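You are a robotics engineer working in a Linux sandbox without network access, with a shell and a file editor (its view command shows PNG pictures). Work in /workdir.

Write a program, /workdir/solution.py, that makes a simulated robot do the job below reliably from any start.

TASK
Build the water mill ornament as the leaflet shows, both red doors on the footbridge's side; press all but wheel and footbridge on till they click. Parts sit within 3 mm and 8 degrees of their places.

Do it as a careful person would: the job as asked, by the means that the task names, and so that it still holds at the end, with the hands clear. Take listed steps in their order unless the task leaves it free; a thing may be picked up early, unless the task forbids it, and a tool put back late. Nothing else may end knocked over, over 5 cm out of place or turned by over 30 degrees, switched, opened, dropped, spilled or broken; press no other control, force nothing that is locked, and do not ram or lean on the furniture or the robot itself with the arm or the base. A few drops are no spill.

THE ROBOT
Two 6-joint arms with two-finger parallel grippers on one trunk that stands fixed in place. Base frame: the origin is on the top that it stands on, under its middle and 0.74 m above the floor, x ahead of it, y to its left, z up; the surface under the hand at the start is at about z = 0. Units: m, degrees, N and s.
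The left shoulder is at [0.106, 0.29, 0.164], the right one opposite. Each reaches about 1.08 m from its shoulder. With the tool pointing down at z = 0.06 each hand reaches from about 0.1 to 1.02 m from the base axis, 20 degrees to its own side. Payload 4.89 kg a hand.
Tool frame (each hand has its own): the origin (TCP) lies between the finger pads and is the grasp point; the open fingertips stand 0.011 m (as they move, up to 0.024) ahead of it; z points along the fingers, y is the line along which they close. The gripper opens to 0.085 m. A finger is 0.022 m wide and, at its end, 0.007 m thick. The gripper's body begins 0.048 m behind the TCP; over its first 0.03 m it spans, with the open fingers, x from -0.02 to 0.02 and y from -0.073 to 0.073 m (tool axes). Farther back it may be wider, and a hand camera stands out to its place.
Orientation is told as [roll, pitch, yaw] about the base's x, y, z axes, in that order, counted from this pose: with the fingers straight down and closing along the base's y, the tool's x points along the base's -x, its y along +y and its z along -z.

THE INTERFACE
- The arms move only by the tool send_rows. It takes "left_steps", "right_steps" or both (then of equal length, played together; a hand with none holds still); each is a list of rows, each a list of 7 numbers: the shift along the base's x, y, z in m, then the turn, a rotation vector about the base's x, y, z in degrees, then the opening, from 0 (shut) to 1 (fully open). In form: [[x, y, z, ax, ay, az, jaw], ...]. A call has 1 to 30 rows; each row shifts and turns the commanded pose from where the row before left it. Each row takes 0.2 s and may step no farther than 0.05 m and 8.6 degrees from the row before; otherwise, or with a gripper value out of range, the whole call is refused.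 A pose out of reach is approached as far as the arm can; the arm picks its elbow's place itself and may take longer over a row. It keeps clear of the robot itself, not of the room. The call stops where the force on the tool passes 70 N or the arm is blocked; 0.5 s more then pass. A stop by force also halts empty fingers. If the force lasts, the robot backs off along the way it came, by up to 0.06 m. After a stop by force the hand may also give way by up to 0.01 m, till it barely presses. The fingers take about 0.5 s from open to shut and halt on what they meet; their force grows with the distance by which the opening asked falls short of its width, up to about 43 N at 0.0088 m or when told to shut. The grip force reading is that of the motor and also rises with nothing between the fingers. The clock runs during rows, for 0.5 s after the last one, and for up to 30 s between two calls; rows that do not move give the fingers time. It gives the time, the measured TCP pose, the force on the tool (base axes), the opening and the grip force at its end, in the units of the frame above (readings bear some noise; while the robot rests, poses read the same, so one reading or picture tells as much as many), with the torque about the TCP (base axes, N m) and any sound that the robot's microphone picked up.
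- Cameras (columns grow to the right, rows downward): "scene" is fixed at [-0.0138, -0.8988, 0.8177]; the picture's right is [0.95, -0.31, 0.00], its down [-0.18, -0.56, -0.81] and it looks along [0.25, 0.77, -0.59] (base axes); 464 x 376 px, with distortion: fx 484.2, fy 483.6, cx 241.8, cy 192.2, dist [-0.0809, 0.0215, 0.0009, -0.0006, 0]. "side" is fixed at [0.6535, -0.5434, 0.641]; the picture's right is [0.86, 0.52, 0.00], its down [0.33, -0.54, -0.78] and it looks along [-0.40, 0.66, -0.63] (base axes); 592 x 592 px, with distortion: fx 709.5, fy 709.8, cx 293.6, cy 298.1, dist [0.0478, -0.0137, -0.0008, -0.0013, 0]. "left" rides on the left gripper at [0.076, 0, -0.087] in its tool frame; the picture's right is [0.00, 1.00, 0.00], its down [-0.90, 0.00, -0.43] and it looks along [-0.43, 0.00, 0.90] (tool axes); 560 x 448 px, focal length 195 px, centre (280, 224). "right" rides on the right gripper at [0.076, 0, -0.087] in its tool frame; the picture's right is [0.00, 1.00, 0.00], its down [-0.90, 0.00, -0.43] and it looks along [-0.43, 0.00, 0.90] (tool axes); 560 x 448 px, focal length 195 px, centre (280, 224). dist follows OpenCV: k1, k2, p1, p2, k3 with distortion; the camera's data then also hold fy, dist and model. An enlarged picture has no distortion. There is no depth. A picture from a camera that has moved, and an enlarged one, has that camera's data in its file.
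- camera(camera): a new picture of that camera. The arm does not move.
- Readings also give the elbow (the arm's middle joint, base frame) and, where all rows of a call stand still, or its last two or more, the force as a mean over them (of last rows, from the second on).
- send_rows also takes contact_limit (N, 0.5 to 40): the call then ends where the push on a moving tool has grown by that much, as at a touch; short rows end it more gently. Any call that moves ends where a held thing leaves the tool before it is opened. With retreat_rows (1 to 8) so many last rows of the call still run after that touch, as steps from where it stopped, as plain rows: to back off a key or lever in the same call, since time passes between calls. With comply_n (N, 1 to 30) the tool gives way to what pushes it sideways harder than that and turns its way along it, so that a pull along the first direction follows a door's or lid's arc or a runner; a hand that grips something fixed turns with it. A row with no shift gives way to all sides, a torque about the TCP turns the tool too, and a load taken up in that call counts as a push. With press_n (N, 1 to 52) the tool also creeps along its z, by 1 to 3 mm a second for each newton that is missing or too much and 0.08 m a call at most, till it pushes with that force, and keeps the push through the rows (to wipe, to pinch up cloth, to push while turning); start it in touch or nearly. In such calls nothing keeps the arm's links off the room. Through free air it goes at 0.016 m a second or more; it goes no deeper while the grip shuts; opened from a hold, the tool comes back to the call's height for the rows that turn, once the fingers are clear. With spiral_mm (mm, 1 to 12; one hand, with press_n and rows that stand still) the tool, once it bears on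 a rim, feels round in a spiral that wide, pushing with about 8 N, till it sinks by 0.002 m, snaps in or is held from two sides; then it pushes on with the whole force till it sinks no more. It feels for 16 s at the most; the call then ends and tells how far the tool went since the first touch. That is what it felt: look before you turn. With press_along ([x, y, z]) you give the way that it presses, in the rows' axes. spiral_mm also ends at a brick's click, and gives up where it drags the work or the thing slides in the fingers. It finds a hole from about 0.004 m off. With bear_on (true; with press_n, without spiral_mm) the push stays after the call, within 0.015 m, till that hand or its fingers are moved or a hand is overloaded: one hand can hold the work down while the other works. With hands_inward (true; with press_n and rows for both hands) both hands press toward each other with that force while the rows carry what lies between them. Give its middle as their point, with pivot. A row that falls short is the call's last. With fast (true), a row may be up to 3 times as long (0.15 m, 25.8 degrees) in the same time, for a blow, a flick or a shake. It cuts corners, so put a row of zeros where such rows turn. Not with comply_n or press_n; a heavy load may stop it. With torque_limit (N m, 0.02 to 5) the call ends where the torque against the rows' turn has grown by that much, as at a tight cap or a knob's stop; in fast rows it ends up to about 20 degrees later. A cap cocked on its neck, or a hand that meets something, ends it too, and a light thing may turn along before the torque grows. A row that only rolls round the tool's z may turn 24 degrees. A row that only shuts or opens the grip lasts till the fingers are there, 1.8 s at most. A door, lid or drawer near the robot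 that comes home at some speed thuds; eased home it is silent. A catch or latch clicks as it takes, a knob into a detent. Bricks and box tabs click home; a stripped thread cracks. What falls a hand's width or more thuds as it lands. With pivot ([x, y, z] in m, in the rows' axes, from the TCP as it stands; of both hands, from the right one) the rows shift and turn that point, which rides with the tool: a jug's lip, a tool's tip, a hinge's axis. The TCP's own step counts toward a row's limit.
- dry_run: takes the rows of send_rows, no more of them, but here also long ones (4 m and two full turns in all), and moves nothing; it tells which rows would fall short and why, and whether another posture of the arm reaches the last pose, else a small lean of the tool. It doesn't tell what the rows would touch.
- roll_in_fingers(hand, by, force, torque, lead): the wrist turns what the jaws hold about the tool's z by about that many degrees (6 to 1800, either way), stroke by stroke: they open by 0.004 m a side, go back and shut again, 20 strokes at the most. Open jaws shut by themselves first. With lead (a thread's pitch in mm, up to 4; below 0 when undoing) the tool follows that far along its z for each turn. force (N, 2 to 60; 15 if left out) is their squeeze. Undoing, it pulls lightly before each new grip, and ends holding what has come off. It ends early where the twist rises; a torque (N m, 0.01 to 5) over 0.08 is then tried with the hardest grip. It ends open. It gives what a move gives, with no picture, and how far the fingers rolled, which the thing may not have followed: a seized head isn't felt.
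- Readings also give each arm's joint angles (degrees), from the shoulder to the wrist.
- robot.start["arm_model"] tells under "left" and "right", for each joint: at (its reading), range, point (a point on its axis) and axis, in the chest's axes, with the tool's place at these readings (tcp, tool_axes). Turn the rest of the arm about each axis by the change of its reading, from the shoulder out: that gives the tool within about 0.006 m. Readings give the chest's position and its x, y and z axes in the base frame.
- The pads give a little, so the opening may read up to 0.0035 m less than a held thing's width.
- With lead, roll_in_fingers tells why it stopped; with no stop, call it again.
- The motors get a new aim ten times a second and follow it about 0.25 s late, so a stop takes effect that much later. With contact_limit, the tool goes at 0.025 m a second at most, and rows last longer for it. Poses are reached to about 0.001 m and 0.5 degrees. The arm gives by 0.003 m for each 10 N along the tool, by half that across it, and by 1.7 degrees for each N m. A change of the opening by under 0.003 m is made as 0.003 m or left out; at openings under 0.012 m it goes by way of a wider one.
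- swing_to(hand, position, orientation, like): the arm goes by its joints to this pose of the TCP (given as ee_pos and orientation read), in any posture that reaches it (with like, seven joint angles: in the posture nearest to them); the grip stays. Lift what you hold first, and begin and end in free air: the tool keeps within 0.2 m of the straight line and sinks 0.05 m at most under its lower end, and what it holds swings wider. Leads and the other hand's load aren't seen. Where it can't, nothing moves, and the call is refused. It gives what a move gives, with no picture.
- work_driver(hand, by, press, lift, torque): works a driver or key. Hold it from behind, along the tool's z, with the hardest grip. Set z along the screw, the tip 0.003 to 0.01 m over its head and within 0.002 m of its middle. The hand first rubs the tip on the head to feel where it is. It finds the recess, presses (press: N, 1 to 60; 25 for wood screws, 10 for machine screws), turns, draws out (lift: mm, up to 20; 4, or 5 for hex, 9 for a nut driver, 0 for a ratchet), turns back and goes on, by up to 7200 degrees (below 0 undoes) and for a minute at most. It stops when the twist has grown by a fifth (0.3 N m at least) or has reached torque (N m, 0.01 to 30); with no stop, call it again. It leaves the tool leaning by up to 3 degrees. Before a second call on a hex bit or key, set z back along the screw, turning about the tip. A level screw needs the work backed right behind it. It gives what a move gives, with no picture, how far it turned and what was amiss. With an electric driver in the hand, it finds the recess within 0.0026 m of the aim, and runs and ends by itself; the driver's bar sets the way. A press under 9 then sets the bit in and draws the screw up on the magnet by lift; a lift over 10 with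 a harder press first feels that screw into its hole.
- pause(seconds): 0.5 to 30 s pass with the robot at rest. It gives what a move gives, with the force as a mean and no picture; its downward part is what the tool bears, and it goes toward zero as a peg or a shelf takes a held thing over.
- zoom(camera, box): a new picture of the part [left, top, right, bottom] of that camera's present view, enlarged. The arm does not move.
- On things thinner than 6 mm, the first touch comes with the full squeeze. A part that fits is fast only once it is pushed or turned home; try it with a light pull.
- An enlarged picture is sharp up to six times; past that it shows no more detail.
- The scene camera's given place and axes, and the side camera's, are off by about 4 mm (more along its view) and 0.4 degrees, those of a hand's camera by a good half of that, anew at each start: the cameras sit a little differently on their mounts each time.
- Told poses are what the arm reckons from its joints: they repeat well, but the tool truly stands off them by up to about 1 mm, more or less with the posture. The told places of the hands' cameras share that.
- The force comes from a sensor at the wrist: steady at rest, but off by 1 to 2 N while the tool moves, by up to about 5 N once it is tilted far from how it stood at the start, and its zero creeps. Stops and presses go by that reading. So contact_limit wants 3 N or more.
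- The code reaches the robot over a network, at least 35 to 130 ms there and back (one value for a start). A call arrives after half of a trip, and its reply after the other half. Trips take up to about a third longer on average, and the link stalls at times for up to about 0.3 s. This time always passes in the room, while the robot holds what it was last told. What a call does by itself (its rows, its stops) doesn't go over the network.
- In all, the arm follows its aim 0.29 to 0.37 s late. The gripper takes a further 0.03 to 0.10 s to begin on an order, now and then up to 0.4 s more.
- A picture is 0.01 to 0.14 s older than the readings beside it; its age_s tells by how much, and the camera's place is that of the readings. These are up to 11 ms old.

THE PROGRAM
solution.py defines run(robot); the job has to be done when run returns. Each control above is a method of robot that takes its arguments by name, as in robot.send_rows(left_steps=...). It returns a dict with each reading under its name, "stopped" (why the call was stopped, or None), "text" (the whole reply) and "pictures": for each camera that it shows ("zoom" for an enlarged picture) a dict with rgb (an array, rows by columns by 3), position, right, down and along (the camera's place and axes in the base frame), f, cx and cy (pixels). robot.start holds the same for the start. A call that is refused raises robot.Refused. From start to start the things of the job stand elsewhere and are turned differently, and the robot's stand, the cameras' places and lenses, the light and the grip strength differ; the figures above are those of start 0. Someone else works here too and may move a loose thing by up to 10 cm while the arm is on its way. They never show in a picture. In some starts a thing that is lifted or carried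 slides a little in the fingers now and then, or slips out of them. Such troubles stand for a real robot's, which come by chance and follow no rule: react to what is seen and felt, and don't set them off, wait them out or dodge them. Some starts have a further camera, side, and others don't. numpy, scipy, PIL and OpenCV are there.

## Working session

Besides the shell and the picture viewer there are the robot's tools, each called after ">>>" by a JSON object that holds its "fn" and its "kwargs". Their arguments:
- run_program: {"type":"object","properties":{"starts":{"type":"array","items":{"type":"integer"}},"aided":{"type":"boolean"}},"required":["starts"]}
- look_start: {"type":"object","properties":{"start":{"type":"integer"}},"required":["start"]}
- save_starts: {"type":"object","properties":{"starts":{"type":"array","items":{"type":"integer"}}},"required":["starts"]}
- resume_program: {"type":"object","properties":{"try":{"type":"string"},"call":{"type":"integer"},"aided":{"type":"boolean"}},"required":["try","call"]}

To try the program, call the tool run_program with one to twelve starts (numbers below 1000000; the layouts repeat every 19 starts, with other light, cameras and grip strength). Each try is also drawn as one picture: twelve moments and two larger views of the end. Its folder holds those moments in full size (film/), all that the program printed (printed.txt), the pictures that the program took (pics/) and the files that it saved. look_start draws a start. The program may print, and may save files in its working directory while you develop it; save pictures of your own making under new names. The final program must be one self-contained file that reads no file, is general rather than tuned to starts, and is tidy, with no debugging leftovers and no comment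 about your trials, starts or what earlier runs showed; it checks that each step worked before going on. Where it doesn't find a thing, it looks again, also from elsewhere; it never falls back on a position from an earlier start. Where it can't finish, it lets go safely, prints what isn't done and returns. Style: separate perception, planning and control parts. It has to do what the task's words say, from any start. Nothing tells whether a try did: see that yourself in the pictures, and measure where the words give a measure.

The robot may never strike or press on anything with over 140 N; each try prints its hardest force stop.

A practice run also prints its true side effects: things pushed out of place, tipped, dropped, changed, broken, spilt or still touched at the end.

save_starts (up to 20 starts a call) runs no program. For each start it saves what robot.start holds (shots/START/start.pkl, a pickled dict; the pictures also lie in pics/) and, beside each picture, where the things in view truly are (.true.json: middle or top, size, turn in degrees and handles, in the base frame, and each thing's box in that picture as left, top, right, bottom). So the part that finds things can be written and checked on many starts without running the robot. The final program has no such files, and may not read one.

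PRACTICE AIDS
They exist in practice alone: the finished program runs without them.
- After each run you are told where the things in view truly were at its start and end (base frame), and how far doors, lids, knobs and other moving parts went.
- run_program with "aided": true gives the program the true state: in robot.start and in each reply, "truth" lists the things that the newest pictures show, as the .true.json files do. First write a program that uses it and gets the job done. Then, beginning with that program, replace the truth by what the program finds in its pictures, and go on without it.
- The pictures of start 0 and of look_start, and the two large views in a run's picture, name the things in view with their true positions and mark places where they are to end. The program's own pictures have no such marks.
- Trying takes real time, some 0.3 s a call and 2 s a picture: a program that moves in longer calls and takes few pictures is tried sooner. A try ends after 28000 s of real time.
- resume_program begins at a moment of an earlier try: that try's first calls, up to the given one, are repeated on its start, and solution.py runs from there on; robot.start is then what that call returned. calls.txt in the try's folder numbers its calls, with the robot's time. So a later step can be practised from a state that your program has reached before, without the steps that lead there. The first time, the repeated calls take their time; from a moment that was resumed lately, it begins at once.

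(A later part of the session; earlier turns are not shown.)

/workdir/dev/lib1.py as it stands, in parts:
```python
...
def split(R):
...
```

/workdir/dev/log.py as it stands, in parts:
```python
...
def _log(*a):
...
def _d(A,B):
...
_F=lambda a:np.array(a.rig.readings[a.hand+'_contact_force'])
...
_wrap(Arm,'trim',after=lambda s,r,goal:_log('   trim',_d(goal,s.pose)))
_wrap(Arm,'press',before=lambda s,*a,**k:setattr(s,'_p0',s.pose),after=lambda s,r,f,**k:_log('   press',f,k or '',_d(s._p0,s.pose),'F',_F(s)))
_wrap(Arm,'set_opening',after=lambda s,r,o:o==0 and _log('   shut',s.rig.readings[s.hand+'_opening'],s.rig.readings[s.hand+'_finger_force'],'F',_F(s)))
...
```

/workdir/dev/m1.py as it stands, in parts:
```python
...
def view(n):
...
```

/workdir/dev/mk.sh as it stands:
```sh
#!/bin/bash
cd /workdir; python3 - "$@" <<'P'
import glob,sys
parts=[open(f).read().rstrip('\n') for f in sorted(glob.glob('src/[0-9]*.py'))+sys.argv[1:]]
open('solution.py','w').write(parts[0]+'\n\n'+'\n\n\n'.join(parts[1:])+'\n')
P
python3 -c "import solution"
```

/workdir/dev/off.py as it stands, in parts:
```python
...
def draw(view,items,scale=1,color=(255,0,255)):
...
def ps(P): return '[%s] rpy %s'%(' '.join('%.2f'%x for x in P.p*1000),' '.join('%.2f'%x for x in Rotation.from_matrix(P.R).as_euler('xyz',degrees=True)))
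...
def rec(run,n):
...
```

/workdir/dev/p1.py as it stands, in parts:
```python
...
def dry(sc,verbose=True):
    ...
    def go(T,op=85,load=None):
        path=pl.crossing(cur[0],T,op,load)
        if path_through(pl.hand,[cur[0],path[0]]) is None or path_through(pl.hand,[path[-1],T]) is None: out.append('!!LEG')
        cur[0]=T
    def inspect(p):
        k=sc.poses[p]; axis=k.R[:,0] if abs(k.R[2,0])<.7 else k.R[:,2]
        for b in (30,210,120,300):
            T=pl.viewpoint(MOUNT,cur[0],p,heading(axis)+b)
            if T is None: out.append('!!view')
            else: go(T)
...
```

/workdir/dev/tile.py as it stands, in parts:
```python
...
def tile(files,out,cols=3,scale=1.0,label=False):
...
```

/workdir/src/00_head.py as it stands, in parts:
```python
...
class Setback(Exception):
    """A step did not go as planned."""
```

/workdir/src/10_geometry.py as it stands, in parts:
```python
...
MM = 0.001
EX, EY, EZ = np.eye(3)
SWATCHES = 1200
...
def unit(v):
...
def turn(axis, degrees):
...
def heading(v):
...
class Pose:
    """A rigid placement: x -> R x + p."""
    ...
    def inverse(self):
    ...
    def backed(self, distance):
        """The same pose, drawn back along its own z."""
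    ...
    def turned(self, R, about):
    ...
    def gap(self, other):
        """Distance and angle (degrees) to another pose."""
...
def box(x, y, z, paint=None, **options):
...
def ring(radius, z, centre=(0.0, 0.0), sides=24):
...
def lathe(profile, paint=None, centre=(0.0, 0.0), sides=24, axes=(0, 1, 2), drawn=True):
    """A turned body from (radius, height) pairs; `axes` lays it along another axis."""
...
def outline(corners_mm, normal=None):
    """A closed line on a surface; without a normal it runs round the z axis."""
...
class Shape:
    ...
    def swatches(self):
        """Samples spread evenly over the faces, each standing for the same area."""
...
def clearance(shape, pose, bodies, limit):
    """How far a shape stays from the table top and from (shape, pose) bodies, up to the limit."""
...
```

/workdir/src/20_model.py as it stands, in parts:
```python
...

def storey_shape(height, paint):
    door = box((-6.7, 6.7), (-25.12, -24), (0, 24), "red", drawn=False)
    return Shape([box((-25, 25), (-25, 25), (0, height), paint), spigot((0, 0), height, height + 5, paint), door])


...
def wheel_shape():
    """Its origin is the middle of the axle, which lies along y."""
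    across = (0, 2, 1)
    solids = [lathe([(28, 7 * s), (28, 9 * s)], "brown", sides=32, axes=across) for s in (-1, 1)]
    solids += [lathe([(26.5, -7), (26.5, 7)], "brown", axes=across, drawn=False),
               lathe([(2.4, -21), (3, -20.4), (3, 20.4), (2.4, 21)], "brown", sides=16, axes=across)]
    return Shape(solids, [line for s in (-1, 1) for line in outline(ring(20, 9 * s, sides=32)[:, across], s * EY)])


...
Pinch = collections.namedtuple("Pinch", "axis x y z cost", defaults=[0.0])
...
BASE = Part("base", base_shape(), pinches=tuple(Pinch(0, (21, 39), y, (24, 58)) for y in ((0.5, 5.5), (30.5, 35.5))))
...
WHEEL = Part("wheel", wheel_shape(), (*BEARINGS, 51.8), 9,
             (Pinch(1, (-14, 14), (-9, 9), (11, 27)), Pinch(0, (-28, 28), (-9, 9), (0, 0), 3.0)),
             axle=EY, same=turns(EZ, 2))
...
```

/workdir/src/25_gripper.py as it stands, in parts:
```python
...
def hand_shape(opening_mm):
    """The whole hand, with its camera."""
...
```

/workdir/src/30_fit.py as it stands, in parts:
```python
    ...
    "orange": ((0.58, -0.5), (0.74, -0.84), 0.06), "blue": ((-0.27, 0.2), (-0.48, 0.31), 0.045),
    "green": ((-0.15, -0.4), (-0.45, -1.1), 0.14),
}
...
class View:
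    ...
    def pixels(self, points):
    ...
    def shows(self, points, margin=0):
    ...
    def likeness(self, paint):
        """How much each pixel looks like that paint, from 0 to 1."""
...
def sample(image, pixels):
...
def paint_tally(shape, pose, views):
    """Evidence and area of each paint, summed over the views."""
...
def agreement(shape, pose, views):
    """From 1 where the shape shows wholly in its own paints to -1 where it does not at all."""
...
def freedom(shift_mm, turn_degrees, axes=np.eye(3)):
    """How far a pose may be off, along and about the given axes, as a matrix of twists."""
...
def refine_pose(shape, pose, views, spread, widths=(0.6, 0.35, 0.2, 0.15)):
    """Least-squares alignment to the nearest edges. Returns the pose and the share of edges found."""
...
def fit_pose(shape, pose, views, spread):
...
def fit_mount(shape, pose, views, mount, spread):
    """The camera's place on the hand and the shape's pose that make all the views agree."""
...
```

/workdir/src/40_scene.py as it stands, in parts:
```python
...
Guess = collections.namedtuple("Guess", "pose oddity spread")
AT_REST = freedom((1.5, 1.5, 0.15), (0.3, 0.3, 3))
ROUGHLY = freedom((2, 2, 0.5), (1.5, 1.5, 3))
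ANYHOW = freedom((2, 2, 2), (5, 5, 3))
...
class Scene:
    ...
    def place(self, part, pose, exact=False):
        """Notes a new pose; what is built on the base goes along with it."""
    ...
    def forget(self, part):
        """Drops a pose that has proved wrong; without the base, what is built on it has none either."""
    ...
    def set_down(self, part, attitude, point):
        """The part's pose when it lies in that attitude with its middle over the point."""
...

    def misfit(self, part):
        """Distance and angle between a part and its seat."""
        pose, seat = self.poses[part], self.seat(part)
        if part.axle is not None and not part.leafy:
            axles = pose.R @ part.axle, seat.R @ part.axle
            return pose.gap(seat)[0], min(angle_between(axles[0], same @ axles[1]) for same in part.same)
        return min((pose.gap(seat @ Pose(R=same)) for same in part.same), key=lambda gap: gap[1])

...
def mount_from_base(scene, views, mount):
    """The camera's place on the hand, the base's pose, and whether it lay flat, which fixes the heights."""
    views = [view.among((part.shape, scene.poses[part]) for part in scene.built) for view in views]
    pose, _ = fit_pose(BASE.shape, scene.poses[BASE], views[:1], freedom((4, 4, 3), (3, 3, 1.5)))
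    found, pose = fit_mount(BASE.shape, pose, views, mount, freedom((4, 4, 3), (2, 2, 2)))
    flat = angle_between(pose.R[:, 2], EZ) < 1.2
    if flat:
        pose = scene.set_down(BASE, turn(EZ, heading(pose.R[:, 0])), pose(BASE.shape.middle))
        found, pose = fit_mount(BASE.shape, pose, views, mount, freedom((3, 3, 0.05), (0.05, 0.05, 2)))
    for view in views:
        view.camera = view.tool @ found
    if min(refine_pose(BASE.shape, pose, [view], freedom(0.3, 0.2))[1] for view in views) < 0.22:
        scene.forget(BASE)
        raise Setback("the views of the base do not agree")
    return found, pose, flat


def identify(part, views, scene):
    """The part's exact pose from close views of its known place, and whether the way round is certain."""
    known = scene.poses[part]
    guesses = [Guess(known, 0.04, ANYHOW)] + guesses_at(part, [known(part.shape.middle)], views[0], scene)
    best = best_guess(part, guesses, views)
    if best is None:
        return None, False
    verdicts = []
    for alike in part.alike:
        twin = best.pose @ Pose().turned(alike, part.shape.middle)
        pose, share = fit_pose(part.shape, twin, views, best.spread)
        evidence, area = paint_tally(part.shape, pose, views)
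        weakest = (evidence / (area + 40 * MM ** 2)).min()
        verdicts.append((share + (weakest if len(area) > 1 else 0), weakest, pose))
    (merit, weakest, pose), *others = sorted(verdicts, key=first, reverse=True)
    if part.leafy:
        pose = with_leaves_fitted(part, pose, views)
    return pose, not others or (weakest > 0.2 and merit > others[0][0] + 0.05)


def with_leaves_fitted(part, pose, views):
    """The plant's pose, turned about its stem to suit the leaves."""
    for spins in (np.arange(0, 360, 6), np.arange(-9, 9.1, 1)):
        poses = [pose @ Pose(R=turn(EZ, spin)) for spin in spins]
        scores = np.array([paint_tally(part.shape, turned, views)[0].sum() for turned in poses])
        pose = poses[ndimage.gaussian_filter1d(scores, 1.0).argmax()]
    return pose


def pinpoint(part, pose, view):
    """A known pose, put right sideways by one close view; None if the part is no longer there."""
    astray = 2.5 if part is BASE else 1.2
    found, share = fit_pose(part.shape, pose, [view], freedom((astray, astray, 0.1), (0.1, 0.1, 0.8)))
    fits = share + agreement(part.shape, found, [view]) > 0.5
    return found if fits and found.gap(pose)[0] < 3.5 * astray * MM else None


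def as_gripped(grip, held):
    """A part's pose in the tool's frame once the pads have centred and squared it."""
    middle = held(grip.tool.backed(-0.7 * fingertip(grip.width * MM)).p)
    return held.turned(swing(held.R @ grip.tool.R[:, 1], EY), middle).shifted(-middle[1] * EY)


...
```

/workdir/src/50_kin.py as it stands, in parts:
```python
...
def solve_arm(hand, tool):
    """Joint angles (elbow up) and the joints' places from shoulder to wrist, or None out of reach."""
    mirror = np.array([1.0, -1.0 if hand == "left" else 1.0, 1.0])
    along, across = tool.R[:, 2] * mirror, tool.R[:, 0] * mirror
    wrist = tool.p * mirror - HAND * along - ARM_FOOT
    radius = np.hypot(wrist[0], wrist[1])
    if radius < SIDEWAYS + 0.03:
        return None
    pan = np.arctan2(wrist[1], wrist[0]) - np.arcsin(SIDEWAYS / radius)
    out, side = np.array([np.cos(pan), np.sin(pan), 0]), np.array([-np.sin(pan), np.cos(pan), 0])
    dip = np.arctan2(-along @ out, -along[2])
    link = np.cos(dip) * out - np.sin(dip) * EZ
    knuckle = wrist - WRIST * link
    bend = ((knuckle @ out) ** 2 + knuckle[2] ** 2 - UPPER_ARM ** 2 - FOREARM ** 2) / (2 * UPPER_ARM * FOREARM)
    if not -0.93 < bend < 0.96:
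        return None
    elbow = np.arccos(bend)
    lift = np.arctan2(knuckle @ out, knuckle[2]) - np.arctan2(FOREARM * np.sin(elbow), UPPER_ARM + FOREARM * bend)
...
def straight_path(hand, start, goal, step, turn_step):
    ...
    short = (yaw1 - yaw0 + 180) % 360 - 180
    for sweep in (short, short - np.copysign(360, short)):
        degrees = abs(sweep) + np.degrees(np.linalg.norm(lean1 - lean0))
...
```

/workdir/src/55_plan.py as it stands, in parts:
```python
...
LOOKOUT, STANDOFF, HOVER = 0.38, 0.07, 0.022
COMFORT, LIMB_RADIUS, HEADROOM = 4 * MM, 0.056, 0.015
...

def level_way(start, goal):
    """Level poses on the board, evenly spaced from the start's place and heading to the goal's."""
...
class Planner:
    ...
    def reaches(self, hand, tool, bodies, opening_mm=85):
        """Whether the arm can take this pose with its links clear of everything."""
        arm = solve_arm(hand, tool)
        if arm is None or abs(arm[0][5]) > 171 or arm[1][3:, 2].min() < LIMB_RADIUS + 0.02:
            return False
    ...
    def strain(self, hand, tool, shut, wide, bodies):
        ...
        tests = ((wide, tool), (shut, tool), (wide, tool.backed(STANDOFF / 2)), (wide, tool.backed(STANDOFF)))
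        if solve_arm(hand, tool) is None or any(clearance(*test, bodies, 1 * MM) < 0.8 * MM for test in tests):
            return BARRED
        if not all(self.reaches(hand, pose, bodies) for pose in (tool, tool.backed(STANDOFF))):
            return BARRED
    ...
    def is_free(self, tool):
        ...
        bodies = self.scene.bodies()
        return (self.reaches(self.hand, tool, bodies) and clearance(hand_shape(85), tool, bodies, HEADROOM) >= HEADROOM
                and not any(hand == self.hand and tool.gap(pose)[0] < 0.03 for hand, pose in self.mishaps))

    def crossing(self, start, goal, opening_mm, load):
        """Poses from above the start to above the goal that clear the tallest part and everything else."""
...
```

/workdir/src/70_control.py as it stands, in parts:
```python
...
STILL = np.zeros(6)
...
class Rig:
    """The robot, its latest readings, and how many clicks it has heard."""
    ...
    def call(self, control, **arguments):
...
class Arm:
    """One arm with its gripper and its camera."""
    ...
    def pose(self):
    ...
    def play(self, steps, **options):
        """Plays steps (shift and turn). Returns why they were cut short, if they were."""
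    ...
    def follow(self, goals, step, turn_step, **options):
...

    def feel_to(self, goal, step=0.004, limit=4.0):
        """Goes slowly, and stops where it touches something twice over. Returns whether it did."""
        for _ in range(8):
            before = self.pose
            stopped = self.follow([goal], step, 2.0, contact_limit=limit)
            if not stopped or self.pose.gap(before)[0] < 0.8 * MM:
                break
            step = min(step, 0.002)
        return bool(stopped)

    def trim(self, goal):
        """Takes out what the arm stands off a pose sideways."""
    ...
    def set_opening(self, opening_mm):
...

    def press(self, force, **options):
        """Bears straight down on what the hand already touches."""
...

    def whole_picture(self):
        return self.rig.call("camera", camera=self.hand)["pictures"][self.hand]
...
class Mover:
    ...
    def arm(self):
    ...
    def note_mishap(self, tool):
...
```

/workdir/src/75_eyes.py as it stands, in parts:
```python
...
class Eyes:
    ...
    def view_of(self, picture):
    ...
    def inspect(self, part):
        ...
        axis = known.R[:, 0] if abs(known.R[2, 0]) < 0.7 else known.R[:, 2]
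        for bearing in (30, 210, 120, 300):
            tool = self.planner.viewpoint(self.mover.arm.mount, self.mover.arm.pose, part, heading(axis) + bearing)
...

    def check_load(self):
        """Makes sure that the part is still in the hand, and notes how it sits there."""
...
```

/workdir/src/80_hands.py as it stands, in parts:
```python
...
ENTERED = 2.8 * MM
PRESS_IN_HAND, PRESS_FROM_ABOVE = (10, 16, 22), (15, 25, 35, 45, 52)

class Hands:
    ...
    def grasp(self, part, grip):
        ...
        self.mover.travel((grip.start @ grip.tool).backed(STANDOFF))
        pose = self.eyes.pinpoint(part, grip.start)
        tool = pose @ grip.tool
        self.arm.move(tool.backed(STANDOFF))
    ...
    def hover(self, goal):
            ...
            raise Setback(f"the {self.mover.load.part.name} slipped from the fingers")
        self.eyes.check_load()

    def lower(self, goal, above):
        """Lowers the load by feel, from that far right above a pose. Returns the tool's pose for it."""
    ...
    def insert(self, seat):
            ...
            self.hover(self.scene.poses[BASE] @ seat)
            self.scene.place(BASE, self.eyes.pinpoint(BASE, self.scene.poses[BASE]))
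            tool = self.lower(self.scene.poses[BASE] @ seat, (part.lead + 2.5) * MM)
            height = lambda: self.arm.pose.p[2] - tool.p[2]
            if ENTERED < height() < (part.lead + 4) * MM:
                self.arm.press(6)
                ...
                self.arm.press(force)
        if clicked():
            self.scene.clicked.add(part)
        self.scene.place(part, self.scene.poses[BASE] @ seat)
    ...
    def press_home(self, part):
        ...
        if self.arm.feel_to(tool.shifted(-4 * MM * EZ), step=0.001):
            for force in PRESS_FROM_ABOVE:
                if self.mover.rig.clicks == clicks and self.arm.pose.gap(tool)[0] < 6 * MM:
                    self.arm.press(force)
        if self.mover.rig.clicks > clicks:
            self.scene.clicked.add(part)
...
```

View /workdir/view/a.png

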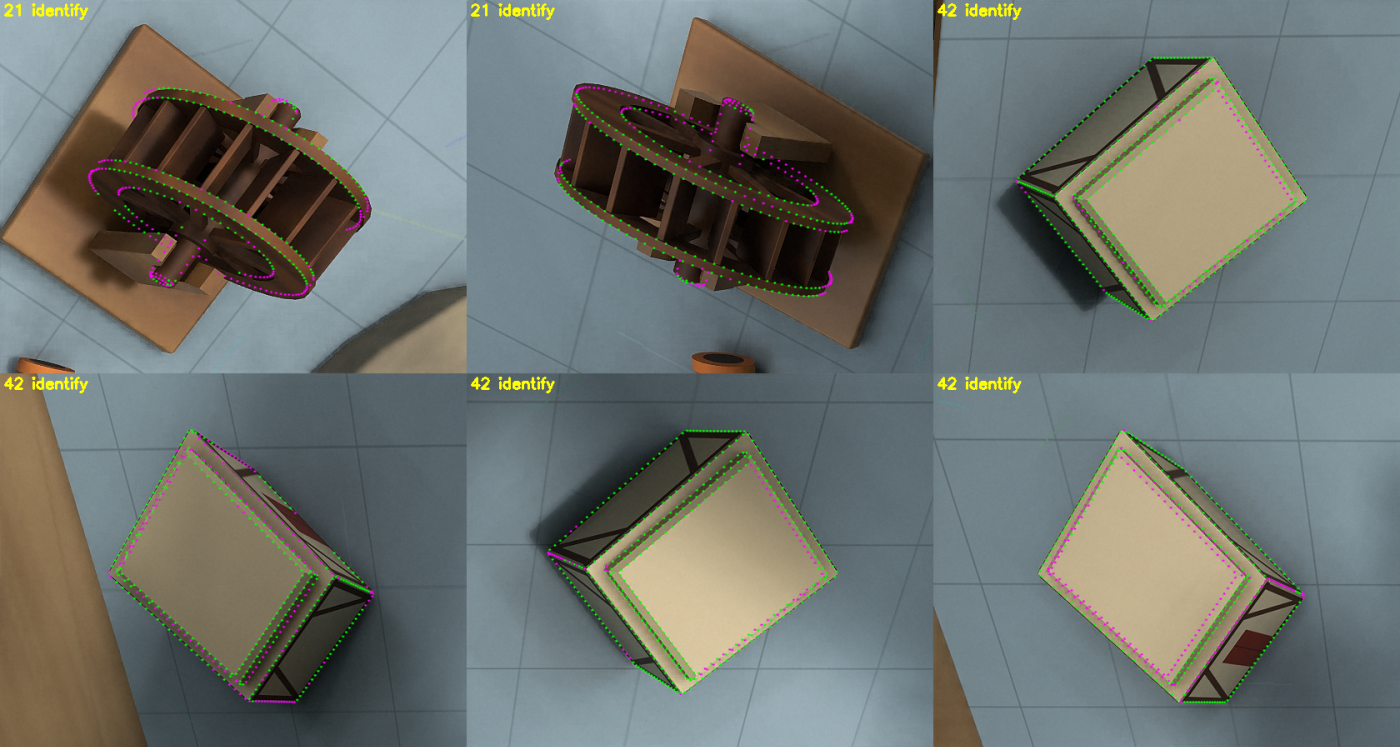

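```bash
cd /workdir/dev && cat > f1.py <<'E'
from off import *
def face(v,P,o,u,w,ur,wr,s=0.12,gain=1.6):
    U,W=np.meshgrid(np.arange(*ur,s),np.arange(*wr,s)[::-1])
    im=sample(v.rgb,v.pixels(P((np.array(o)+U[...,None]*u+W[...,None]*w)*MM)))[:,:,::-1].astype(float); im=np.clip(im*gain,0,255).astype(np.uint8).copy()
    for k in range(int(np.ceil(ur[0]/5))*5,ur[1],5): x=int((k-ur[0])/s); cv2.line(im,(x,0),(x,12 if k else 30),(0,255,255),1)
    for k in range(int(np.ceil(wr[0]/5))*5,wr[1],5): y=int((wr[1]-k)/s); cv2.line(im,(0,y),(12 if k else 30,y),(0,255,255),1)
    return im
if __name__=='__main__':
    ims=[]
    for n in (42,30):
        _,(p,vs,sc),r,t=rec('014',n); P=sc.set_down(p,turn(EZ,heading(r[0].R[:,0])),r[0](p.shape.middle)); P,sh=fit_pose(p.shape,P,vs,AT_REST); print(ps(P),sh)
        v=max(vs,key=lambda v:unit(P.inverse()(v.camera.p))@-EY)
        ims.append(face(v,P,(0,-25,0),EX,EZ,(-28,28),(-4,46)))
        for a in p.alike:
            Q=P@Pose().turned(a,p.shape.middle); e,ar=paint_tally(p.shape,Q,vs); print(p.shape.paints,e*1e6,ar*1e6)
        for v in vs: print(np.round(P.inverse()(v.camera.p),3))
    _,(p,vs,sc),r,t=rec('014',21); P=r[0]; P.p[2]=0.047
    for v in vs:
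        s=np.sign(P.inverse()(v.camera.p)[1]); print(P.inverse()(v.camera.p)); ims.append(face(v,P,(0,9*s,0),EX,EZ,(-33,33),(-33,33),0.15,2.5))
    tile(ims,'/workdir/view/a.png',2)
    print([x for x in t if 'wheel' in x['name']])
E
OMP_NUM_THREADS=1 python3 f1.py
```

```text
[436.18 254.25 8.43] rpy 0.16 0.38 -46.06 0.4792698114558751
['cream', 'red'] [7863.6607   18.2742] [11412.7859   147.4478]
['cream', 'red'] [7687.0011 -145.4545] [11414.3637   146.2567]
['cream', 'red'] [7690.2733 -149.7016] [11399.0515   150.5125]
['cream', 'red'] [7804.9492 -151.937 ] [11408.409    152.6767]
[0.112 0.065 0.271]
[-0.116 -0.064  0.271]
[-0.065  0.114  0.271]
[ 0.063 -0.112  0.272]
[353.05 282.00 9.54] rpy -0.24 -0.35 -174.28 0.42845178425182573
['grey', 'red'] [10642.3569    60.2368] [12138.9722   173.02  ]
['grey', 'red'] [10474.1737  -172.1378] [12151.898    172.8705]
['grey', 'red'] [10426.9824  -165.8361] [12158.0286   166.6197]
['grey', 'red'] [10381.4838  -166.8566] [12144.4163   167.5761]
[0.113 0.065 0.272]
[-0.11  -0.067  0.273]
[-0.065  0.11   0.273]
[ 0.067 -0.114  0.272]
[0.1103 0.0639 0.2489]
[-0.1162 -0.0633  0.2459]
[{'name': 'mill wheel', 'centre': [0.284, -0.148, 0.047], 'size': [0.056, 0.042, 0.056], 'yaw': -90.0, 'tilt': 0, 'foot_top_z': [0.019, 0.075]}, {'name': 'wooden wheel rest', 'centre': [0.284, -0.148, 0.031], 'size': [0.06, 0.056, 0.044], 'yaw': -90.0, 'tilt': 0, 'foot_top_z': [0.009, 0.053]}]
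```

View /workdir/view/a.png

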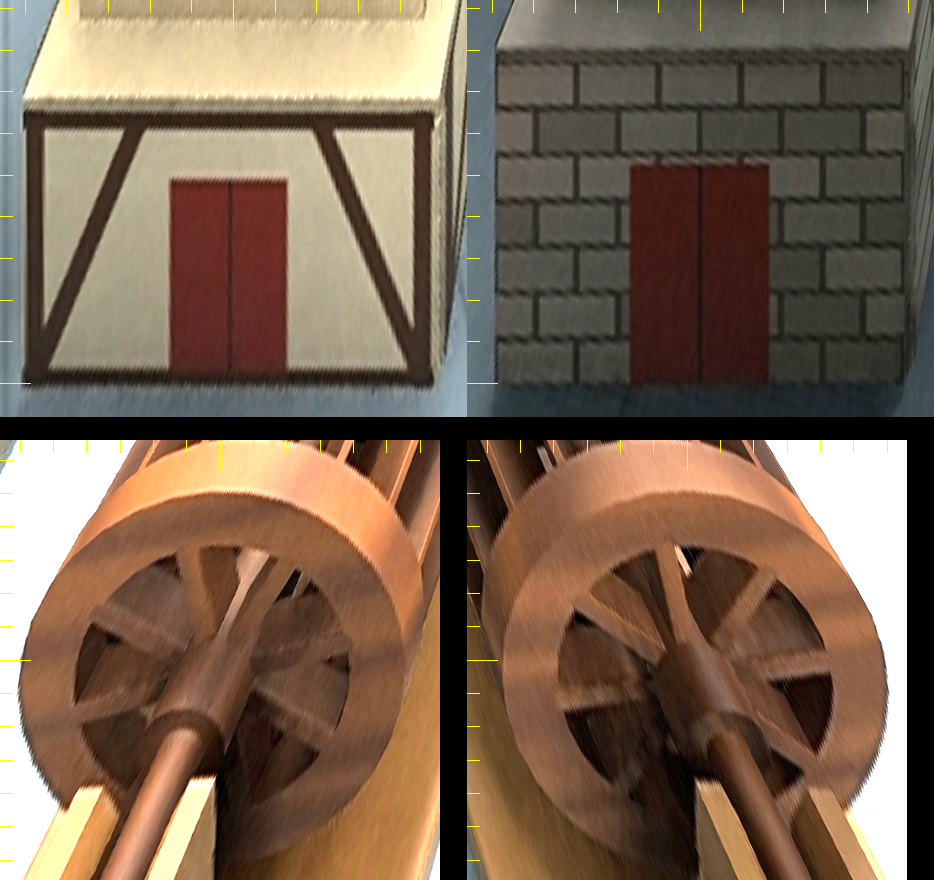

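```bash
cd /workdir/dev && cat > f2.py <<'E'
from off import *
for n in (42,30):
    _,(p,vs,sc),r,t=rec('014',n); P=r[0]
    for v in vs:
        if P.inverse()(v.camera.p)[1]<-0.03:
            g=P(np.array([[x,-25,z] for x in (-4,-2,2,4) for z in (5,10,15,20)])*MM); px=v.pixels(g)[None]
            print(np.median(sample(v.rgb,px)[0],0),np.median(sample(v.hues,px)[0],0)-v.tint,np.median(sample(v.likeness('red'),px)),np.median(sample(v.likeness('crimson'),px)))
E
OMP_NUM_THREADS=1 python3 f2.py; cd ..; cat > dev/e6.py <<'E'
def run(robot):
    rig=Rig(robot); A=Arm.__new__(Arm); A.rig=rig; A.hand='right'; A.jaw=0.0
    def t(tag,r=None): print(tag,np.round(A.pose.p*1000,1),rig.readings['right_contact_force'],rig.readings['right_opening'],[l for l in rig.readings['text'].split('\n') if not l.startswith(('left','right','chest','t:'))])
    t('start')
    A.press(22); t('press')
    rig.call('pause',seconds=1); t('pause')
    A.play([STILL]*2); t('still')
    A.play([np.r_[0,0,0.001,0,0,0],STILL]); t('up1')
    A.play([np.r_[0,0,0.001,0,0,0],STILL]); t('up1')
    A.press(22); t('press')
    A.set_opening(60); t('open')
    A.play([STILL]*2); t('still')
    A.play([np.r_[0,0,0.01,0,0,0],STILL]); t('up10')
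    A.play([np.r_[0,0,0.01,0,0,0],STILL]); t('up10')
E
bash dev/mk.sh dev/e6.py
```

```text
[63.  34.  30.5] [ 0.6501 -0.1253] 0.65299785 0.98566246
[63. 27. 23.] [ 0.8777 -0.167 ] 0.75312823 0.9927024
[50. 29. 27.] [ 0.5777 -0.1364] 0.3458336 0.91678154
[38. 16. 12.] [ 0.7918 -0.2079] 0.9877162 0.8117817
```

>>> {"fn": "resume_program", "kwargs": {"try": "014_start2", "call": 173, "aided": true}}

```text
start 2: the program ran to its end; ended at 373 s after 10 calls; force stops 0; side effects: none; picture: runs/015_start2/film.png
truly, at the start (base frame, m): ornament rock base middle [0.304, 0.051, 0.038], turned -90.0 degrees; mill wheel middle [0.284, -0.148, 0.047], turned -90.0 degrees; footbridge middle [0.384, -0.153, 0.019], turned -90.0 degrees; air stone middle [0.492, 0.094, 0.016], turned -145.0 degrees; stone mill storey middle [0.353, 0.281, 0.032], turned -174.0 degrees; timbered mill storey middle [0.436, 0.254, 0.029], turned -46.0 degrees; mill roof middle [0.434, 0.168, 0.03], turned -90.0 degrees; chimney pot middle [0.342, -0.143, 0.016], turned 102.0 degrees; green plastic plant middle [0.472, -0.032, 0.015], turned 37.0 degrees; red plastic plant middle [0.448, -0.078, 0.015], turned -2.0 degrees; orange towel middle [0.439, 0.519, 0.022], its own corners [[0.529, 0.53, 0.003], [0.446, 0.619, 0.003], [0.355, 0.63, 0.022], [0.358, 0.391, 0.005]], 30% lying open; water mill leaflet middle [0.645, 0.056, 0.133], turned -90.0 degrees; wooden wheel rest middle [0.284, -0.148, 0.031], turned -90.0 degrees; blue project board middle [0.354, 0.052, 0.005], turned -90.0 degrees
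truly, at the end (base frame, m): ornament rock base middle [0.305, 0.052, 0.038], turned -90.0 degrees; mill wheel middle [0.324, 0.021, 0.061], turned -90.0 degrees; footbridge middle [0.384, -0.153, 0.019], turned -90.0 degrees; air stone middle [0.328, -0.021, 0.038], turned -75.0 degrees; stone mill storey middle [0.324, 0.083, 0.051], turned -90.0 degrees; timbered mill storey middle [0.436, 0.254, 0.029], turned -46.0 degrees; mill roof middle [0.428, 0.107, 0.03], turned -84.0 degrees; chimney pot middle [0.342, -0.143, 0.016], turned 102.0 degrees; green plastic plant middle [0.472, -0.032, 0.015], turned 37.0 degrees; red plastic plant middle [0.448, -0.078, 0.015], turned -2.0 degrees; blue project board middle [0.354, 0.053, 0.005], turned -90.0 degrees; wooden wheel rest middle [0.284, -0.148, 0.031], turned -90.0 degrees; water mill leaflet middle [0.645, 0.056, 0.133], turned -90.0 degrees
start [324.6  82.7  56.2] [-2.3, -1.0, 14.9] 0.05 []
press [324.5  82.8  56.2] [-1.0, -2.0, 19.7] 0.05 []
pause [324.5  82.8  56.2] [-0.8, -1.3, 19.4] 0.05 []
still [324.5  82.9  56.2] [-1.1, -1.4, 19.6] 0.05 []
up1 [324.6  82.8  56.2] [-2.2, -1.1, 17.2] 0.05 []
up1 [324.7  82.8  56.2] [-2.1, -1.2, 17.4] 0.05 []
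press [324.6  82.9  56.1] [-1.1, -2.1, 21.9] 0.05 []
open [324.5  82.9  56.3] [0.2, 0.0, 0.6] 0.0601 []
still [324.5  82.9  56.4] [0.2, 0.1, 0.5] 0.0601 []
up10 [324.6  81.8  57.3] [-0.1, -0.1, 0.3] 0.0601 []
up10 [324.5  81.9  67.8] [-0.1, -0.5, -0.3] 0.0601 []
```

```bash
cd /workdir/dev && cat > f3.py <<'E'
from off import *
ims=[]
for n in sys.argv[2:]:
    _,(part,held,view),r,t=rec(sys.argv[1],n)
    tool, pose = view.tool, view.tool @ held
    across = np.cross(tool.R[:, 1], EZ)
    axes = np.c_[unit(across), tool.R[:, 1], unit(np.cross(across, tool.R[:, 1]))]
    a, as_taken = refine_pose(part.shape, pose, [view], freedom(0.25, 0.4))
    slid, share = fit_pose(part.shape, pose, [view], freedom((1.0, 0.2, 3.0), (0.3, 4.0, 0.3), axes))
    print(n,part.name,'as taken %.2f'%as_taken,(a.p-pose.p)*1e3,'slid %.2f'%share,(slid(part.shape.middle)-pose(part.shape.middle))*1e3,pose.gap(slid)[1],agreement(part.shape,pose,[view]),agreement(part.shape,slid,[view]))
    ims+=[draw(view,[(part.shape,pose)]),draw(view,[(part.shape,slid)])]
tile(ims,'/workdir/view/a.png',4,0.65)
E
OMP_NUM_THREADS=1 python3 f3.py 014 6 13 23 32
```

```text
6 air stone as taken 0.42 [ 0.0286  0.1318 -0.0344] slid 0.47 [-0.2147  0.6937 -1.41  ] 0.9312989094759482 0.4902619539767608 0.5059188437730422
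13 air stone as taken 0.40 [ 0.1513 -0.1274 -0.086 ] slid 0.41 [-1.8811  2.4212 -8.9807] 1.5294722302072183 0.480659643362016 0.5789988297849323
23 wheel as taken 0.38 [ 0.1679 -0.1653  0.2096] slid 0.43 [ 0.1462 -0.0521  1.069 ] 1.18981281224897 0.3897930686057701 0.4652405765993756
32 stone storey as taken 0.41 [ 0.3525 -0.2267  0.0215] slid 0.41 [ 0.3689 -0.1975  0.0048] 0.21460330370438205 0.6843333918247586 0.6709930252621209
```

View /workdir/view/a.png

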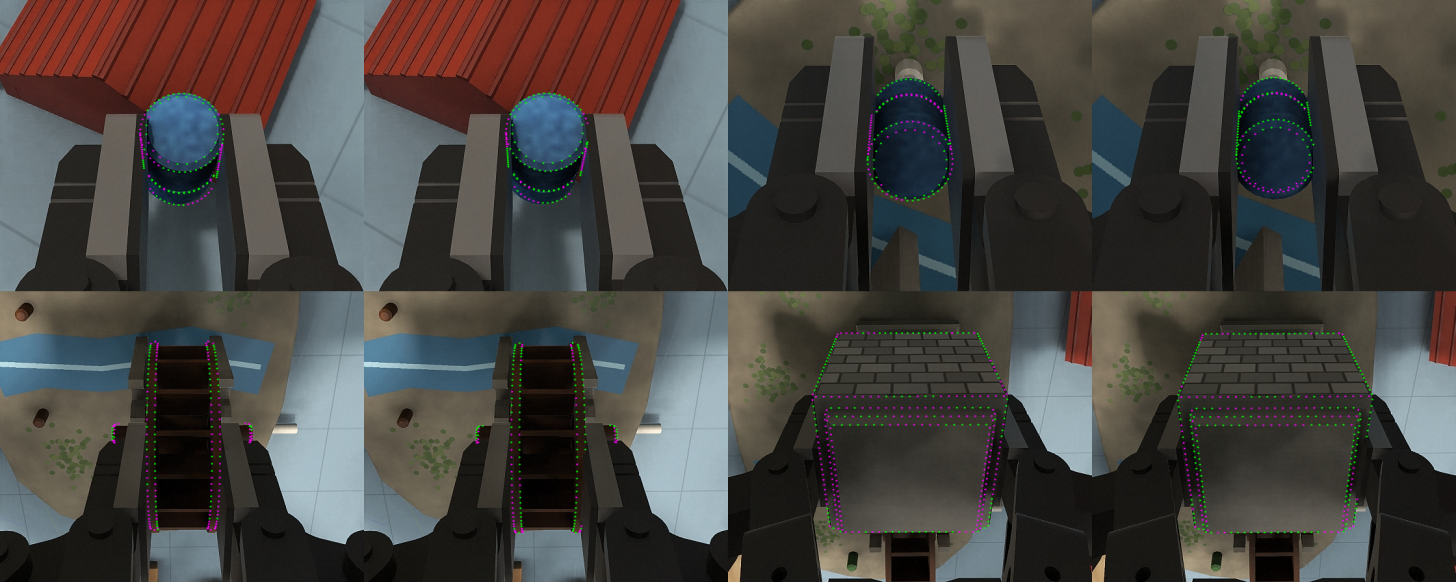

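```bash
cd /workdir && cat > dev/sub.py <<'E'
import glob
def sub(f,a,b):
    f=glob.glob('/workdir/src/%s*'%f)[0] if not f.startswith('/') else f
    s=open(f).read(); assert s.count(a)==1,(f,s.count(a),a); open(f,'w').write(s.replace(a,b))
def between(f,a,z,b):
    f=glob.glob('/workdir/src/%s*'%f)[0] if not f.startswith('/') else f
    s=open(f).read(); assert s.count(a)==1,(f,s.count(a),a); i=s.index(a); j=s.index(z,i) if z else len(s); open(f,'w').write(s[:i]+b+s[j:])
E
cd dev && python3 - <<'E'
from sub import *
sub('20','''def storey_shape(height, paint):
    door = box((-6.7, 6.7), (-25.12, -24), (0, 24), "red", drawn=False)''','''def storey_shape(height, paint):
    door = box((-7, 7), (-25.12, -24), (0, 24), "door", drawn=False)''')
sub('20','''    solids = [lathe([(28, 7 * s), (28, 9 * s)], "brown", sides=32, axes=across) for s in (-1, 1)]
    solids += [lathe([(26.5, -7), (26.5, 7)], "brown", axes=across, drawn=False),
''','''    solids = [lathe([(28, 7.5 * s), (28, 9.5 * s)], "brown", sides=32, axes=across) for s in (-1, 1)]
    solids += [lathe([(26.5, -7.5), (26.5, 7.5)], "brown", axes=across, drawn=False),
               lathe([(5.5, -11.7), (5.5, 11.7)], "brown", sides=16, axes=across, drawn=False),
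''')
sub('20','outline(ring(20, 9 * s, sides=32)','outline(ring(20.5, 9.5 * s, sides=32)')
sub('20','Pinch(1, (-14, 14), (-9, 9), (11, 27))','Pinch(1, (-14, 14), (-9.5, 9.5), (11, 27))')
sub('30','''    "green": ((-0.15, -0.4), (-0.45, -1.1), 0.14),''','''    "green": ((-0.15, -0.4), (-0.45, -1.1), 0.14), "door": ((0.55, -0.11), (1.1, -0.3), 0.1),''')
sub('40','AT_REST = freedom((1.5, 1.5, 0.15), (0.3, 0.3, 3))','AT_REST = freedom((1.5, 1.5, 0.01), (0.02, 0.02, 3))')
sub('40','Guess(known, 0.04, ANYHOW)','Guess(known, 0.1, ANYHOW)')
between('40','        verdicts.append((share + (weakest','def with_leaves','''        verdicts.append((share + (weakest if len(area) > 1 else 0), weakest, pose))
    (merit, weakest, pose), *others = sorted(verdicts, key=first, reverse=True)
    if part.leafy:
        pose = with_leaves_fitted(part, pose, views)
    return pose, not others or (weakest > 0 and merit > others[0][0] + 0.08)


''')
between('40','    astray = 2.5 if','def as_gripped','''    spread = freedom((2.5, 2.5, 0.5), (0.2, 0.2, 0.8)) if part is BASE else freedom((1.2, 1.2, 0.01), (0.01, 0.01, 0.8))
    found, share = fit_pose(part.shape, pose, [view], spread)
    fits = share + agreement(part.shape, found, [view]) > 0.5
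    return found if fits and found.gap(pose)[0] < 3.5 * spread[0, 0] else None


def has_gone(part, pose, view):
    """Whether the view shows the bare board where the part was."""
    points = pose(part.shape.swatches.points[::4])
    points = points[view.shows(points)]
    return len(points) > SWATCHES / 16 and sample(view.likeness("board"), view.pixels(points)[None]).mean() > 0.6


''')
between('70','    def feel_to(','    def trim','''    def feel_to(self, goal, step=0.004, limit=4.0):
        """Goes slowly until it is there or has been stopped twice in one place. Returns whether it was stopped."""
        for _ in range(8):
            before = self.pose
            stopped = self.follow([goal], step, 2.0, contact_limit=limit)
            if self.pose.gap(before)[0] < 0.8 * MM or (not stopped and self.pose.gap(goal)[0] < 1.5 * MM):
                break
            step = min(step, 0.002)
        return bool(stopped)

''')
between('70','    def press(','    def whole_picture','''    def press(self, forces, enough, **options):
        """Bears straight down on what the hand touches, with one force after another until it is enough."""
        bear = functools.partial(self.play, [STILL] * 4, press_along=[0, 0, -1])
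        if not enough():
            for force in forces:
                bear(press_n=force, **(options or {"comply_n": 3}))
                if enough():
                    break
            bear(press_n=2, comply_n=2)

''')
between('80','            if ENTERED < height() <','        if clicked():\n','''            entered = lambda: height() < ENTERED or clicked()
            if height() < (part.lead + 4) * MM:
                self.arm.press(PRESS_TO_ENTER, entered)
                if searching:
                    self.arm.press([8], entered, spiral_mm=2.5)
                if part.push:
                    self.arm.press(PRESS_IN_HAND, lambda: clicked() or height() < -2 * MM)
            if entered():
                break
        else:
            self.mover.note_mishap(tool)
            raise Setback(f"the {part.name} does not go onto its seat")
''')
sub('80','PRESS_IN_HAND, PRESS_FROM_ABOVE = (10, 16, 22),','PRESS_TO_ENTER, PRESS_IN_HAND, PRESS_FROM_ABOVE = (5, 6, 6, 7), (10, 16, 22),')
between('80','            for force in PRESS_FROM_ABOVE','        if self.mover.rig.clicks > clicks:','''            self.arm.press(PRESS_FROM_ABOVE, lambda: self.mover.rig.clicks > clicks or self.arm.pose.gap(tool)[0] > 6 * MM)
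''')
sub('80','''            self.scene.place(BASE, self.eyes.pinpoint(BASE, self.scene.poses[BASE]))
            tool = self.lower(self.scene.poses[BASE] @ seat, (part.lead + 2.5) * MM)
''','''            base = self.eyes.pinpoint(BASE, self.scene.poses[BASE])
            self.scene.place(BASE, self.scene.lying_flat(base))
            tool = self.lower(base @ seat, (part.lead + 2.5) * MM)
''')
sub('40','''    def misfit(self''','''    def lying_flat(self, base):
        return self.set_down(BASE, turn(EZ, heading(base.R[:, 0])), base(BASE.shape.middle))

    def misfit(self''')
sub('40','''        pose = scene.set_down(BASE, turn(EZ, heading(pose.R[:, 0])), pose(BASE.shape.middle))
        found, pose = fit_mount(BASE.shape, pose, views,''','''        found, pose = fit_mount(BASE.shape, scene.lying_flat(pose), views,''')
sub('75','''    def check_load(self):''','''    def check_surroundings(self):
        """Makes sure that nothing in sight has left its place, perhaps for one in the hand's way."""
        view = self.view_of(self.mover.arm.whole_picture())
        for part, pose in self.scene.poses.items():
            if part not in self.scene.built and has_gone(part, pose, view):
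                self.scene.forget(part)
                raise Setback(f"the {part.name} has been moved")

    def check_load(self):''')
sub('80','''        pose = self.eyes.pinpoint(part, grip.start)
''','''        self.eyes.check_surroundings()
        pose = self.eyes.pinpoint(part, grip.start)
''')
sub('80','''        self.eyes.check_load()
''','''        self.eyes.check_surroundings()
        self.eyes.check_load()
''')
sub('75','(30, 210, 120, 300)','(40, 220, 130, 310)')
sub('50','-0.93 < bend < 0.96','-0.95 < bend < 0.99')
sub('/workdir/dev/log.py',"""_log('   press',f,k or '',_d(s._p0,s.pose),'F',_F(s)))""","""s._c0!=_CALLS[0] and _log('   press',f,k or '','n%d'%(_CALLS[0]-s._c0-1),_d(s._p0,s.pose),'F',_F(s)))""")
sub('/workdir/dev/log.py',"""before=lambda s,*a,**k:setattr(s,'_p0',s.pose),after=lambda s,r,f,**k""","""before=lambda s,*a,**k:(setattr(s,'_p0',s.pose),setattr(s,'_c0',_CALLS[0])),after=lambda s,r,f,e,**k""")
sub('/workdir/dev/p1.py','(30,210,120,300)','(40,220,130,310)')
sub('/workdir/dev/p1.py','''        path=pl.crossing(cur[0],T,op,load)
''','''        try: path=pl.crossing(cur[0],T,op,load)
        except Setback: print(ps(cur[0]),ps(T),[solve_arm(pl.hand,x)[0].round() for x in (cur[0],T)]); raise
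''')
E
OMP_NUM_THREADS=1 python3 p1.py 26 28 34 | cut -c1-400
```

```text
[302.10 -191.90 212.50] rpy 180.00 0.00 30.00 [184.11 39.79 212.50] rpy 180.00 0.00 30.00 [array([ 20., -24., 129., 104.,  90., 170.]), array([  59.,   -2.,  112.,  110.,   90., -151.])]
26 bas(1.3 0/0) d22/70 air(7.1 30/60) air(1.6 0/0) whe(1.1 0/0) sto(1.6 0/0) !!SETBACK no clear path ['    else: go(T)', '          ~~^^^', '  File "/workdir/dev/p1.py", line 18, in go', '    try: path=pl.crossing(cur[0],T,op,load)'] 9s
28 bas(1.2 0/0) d0/20 air(9.0 38/52) air(1.6 0/0) whe(1.1 0/0) sto(1.3 0/0) tim(1.6 0/0) roo(1.4 0/0) chi(6.9 28/60) chi(1.6 0/0) foo(1.7 0/0) gre(1.2 0/0) gre(8.4 53/45) gre(4.0 15/15) press:r7 red(8.4 53/45) red(4.2 15/15) 20s
34 bas(1.2 0/0) d40/40 air(7.2 30/60) air(1.6 0/0) whe(1.2 0/0) sto(1.3 0/0) tim(1.2 0/0) roo(1.4 0/0) chi(5.4 8/8) chi(6.5 43/45) chi(1.6 0/0) foo(1.6 0/0) gre(1.2 0/0) gre(7.8 45/52) gre(4.1 15/15) press:r7 red(7.9 45/52) red(4.1 15/15) 19s
```

```bash
cd /workdir/dev && python3 - <<'E'
from sub import *
sub('50','for sweep in (short, short - np.copysign(360, short)):','for sweep in sorted((short, short - 360, short + 360), key=abs):')
sub('55','''def level_way(''','''def has_slack(hand, tool):
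    """Whether the arm is short enough of its limits to come and go there."""
    arms = [solve_arm(hand, pose) for pose in (tool, Pose((*tool.p[:2], max(tool.p[2], 0.24)), tool.R))]
    return all(arm is not None and 22 < arm[0][2] < 156 and abs(arm[0][5]) < 170 for arm in arms)


def level_way(''')
sub('55','if arm is None or abs(arm[0][5]) > 171 or arm[1]','if arm is None or arm[1]')
sub('55','''        if solve_arm(hand, tool) is None or any(''','''        if not has_slack(hand, tool) or any(''')
sub('55','''        if not all(self.reaches(hand, pose, bodies) for pose in (tool, tool.backed(STANDOFF))):''','''        if not all(has_slack(hand, pose) and self.reaches(hand, pose, bodies) for pose in (tool, tool.backed(STANDOFF))):''')
sub('55','''        return (self.reaches(self.hand, tool, bodies) and clearance(hand_shape(85), tool, bodies, HEADROOM) >= HEADROOM
''','''        return (has_slack(self.hand, tool) and self.reaches(self.hand, tool, bodies)
                and clearance(hand_shape(85), tool, bodies, HEADROOM) >= HEADROOM
''')
E
cd .. && bash dev/mk.sh dev/log.py; rm -f log.txt; cd dev; (OMP_NUM_THREADS=1 python3 p1.py > p1.out 2>&1 &)
```

```text
(no output)
```

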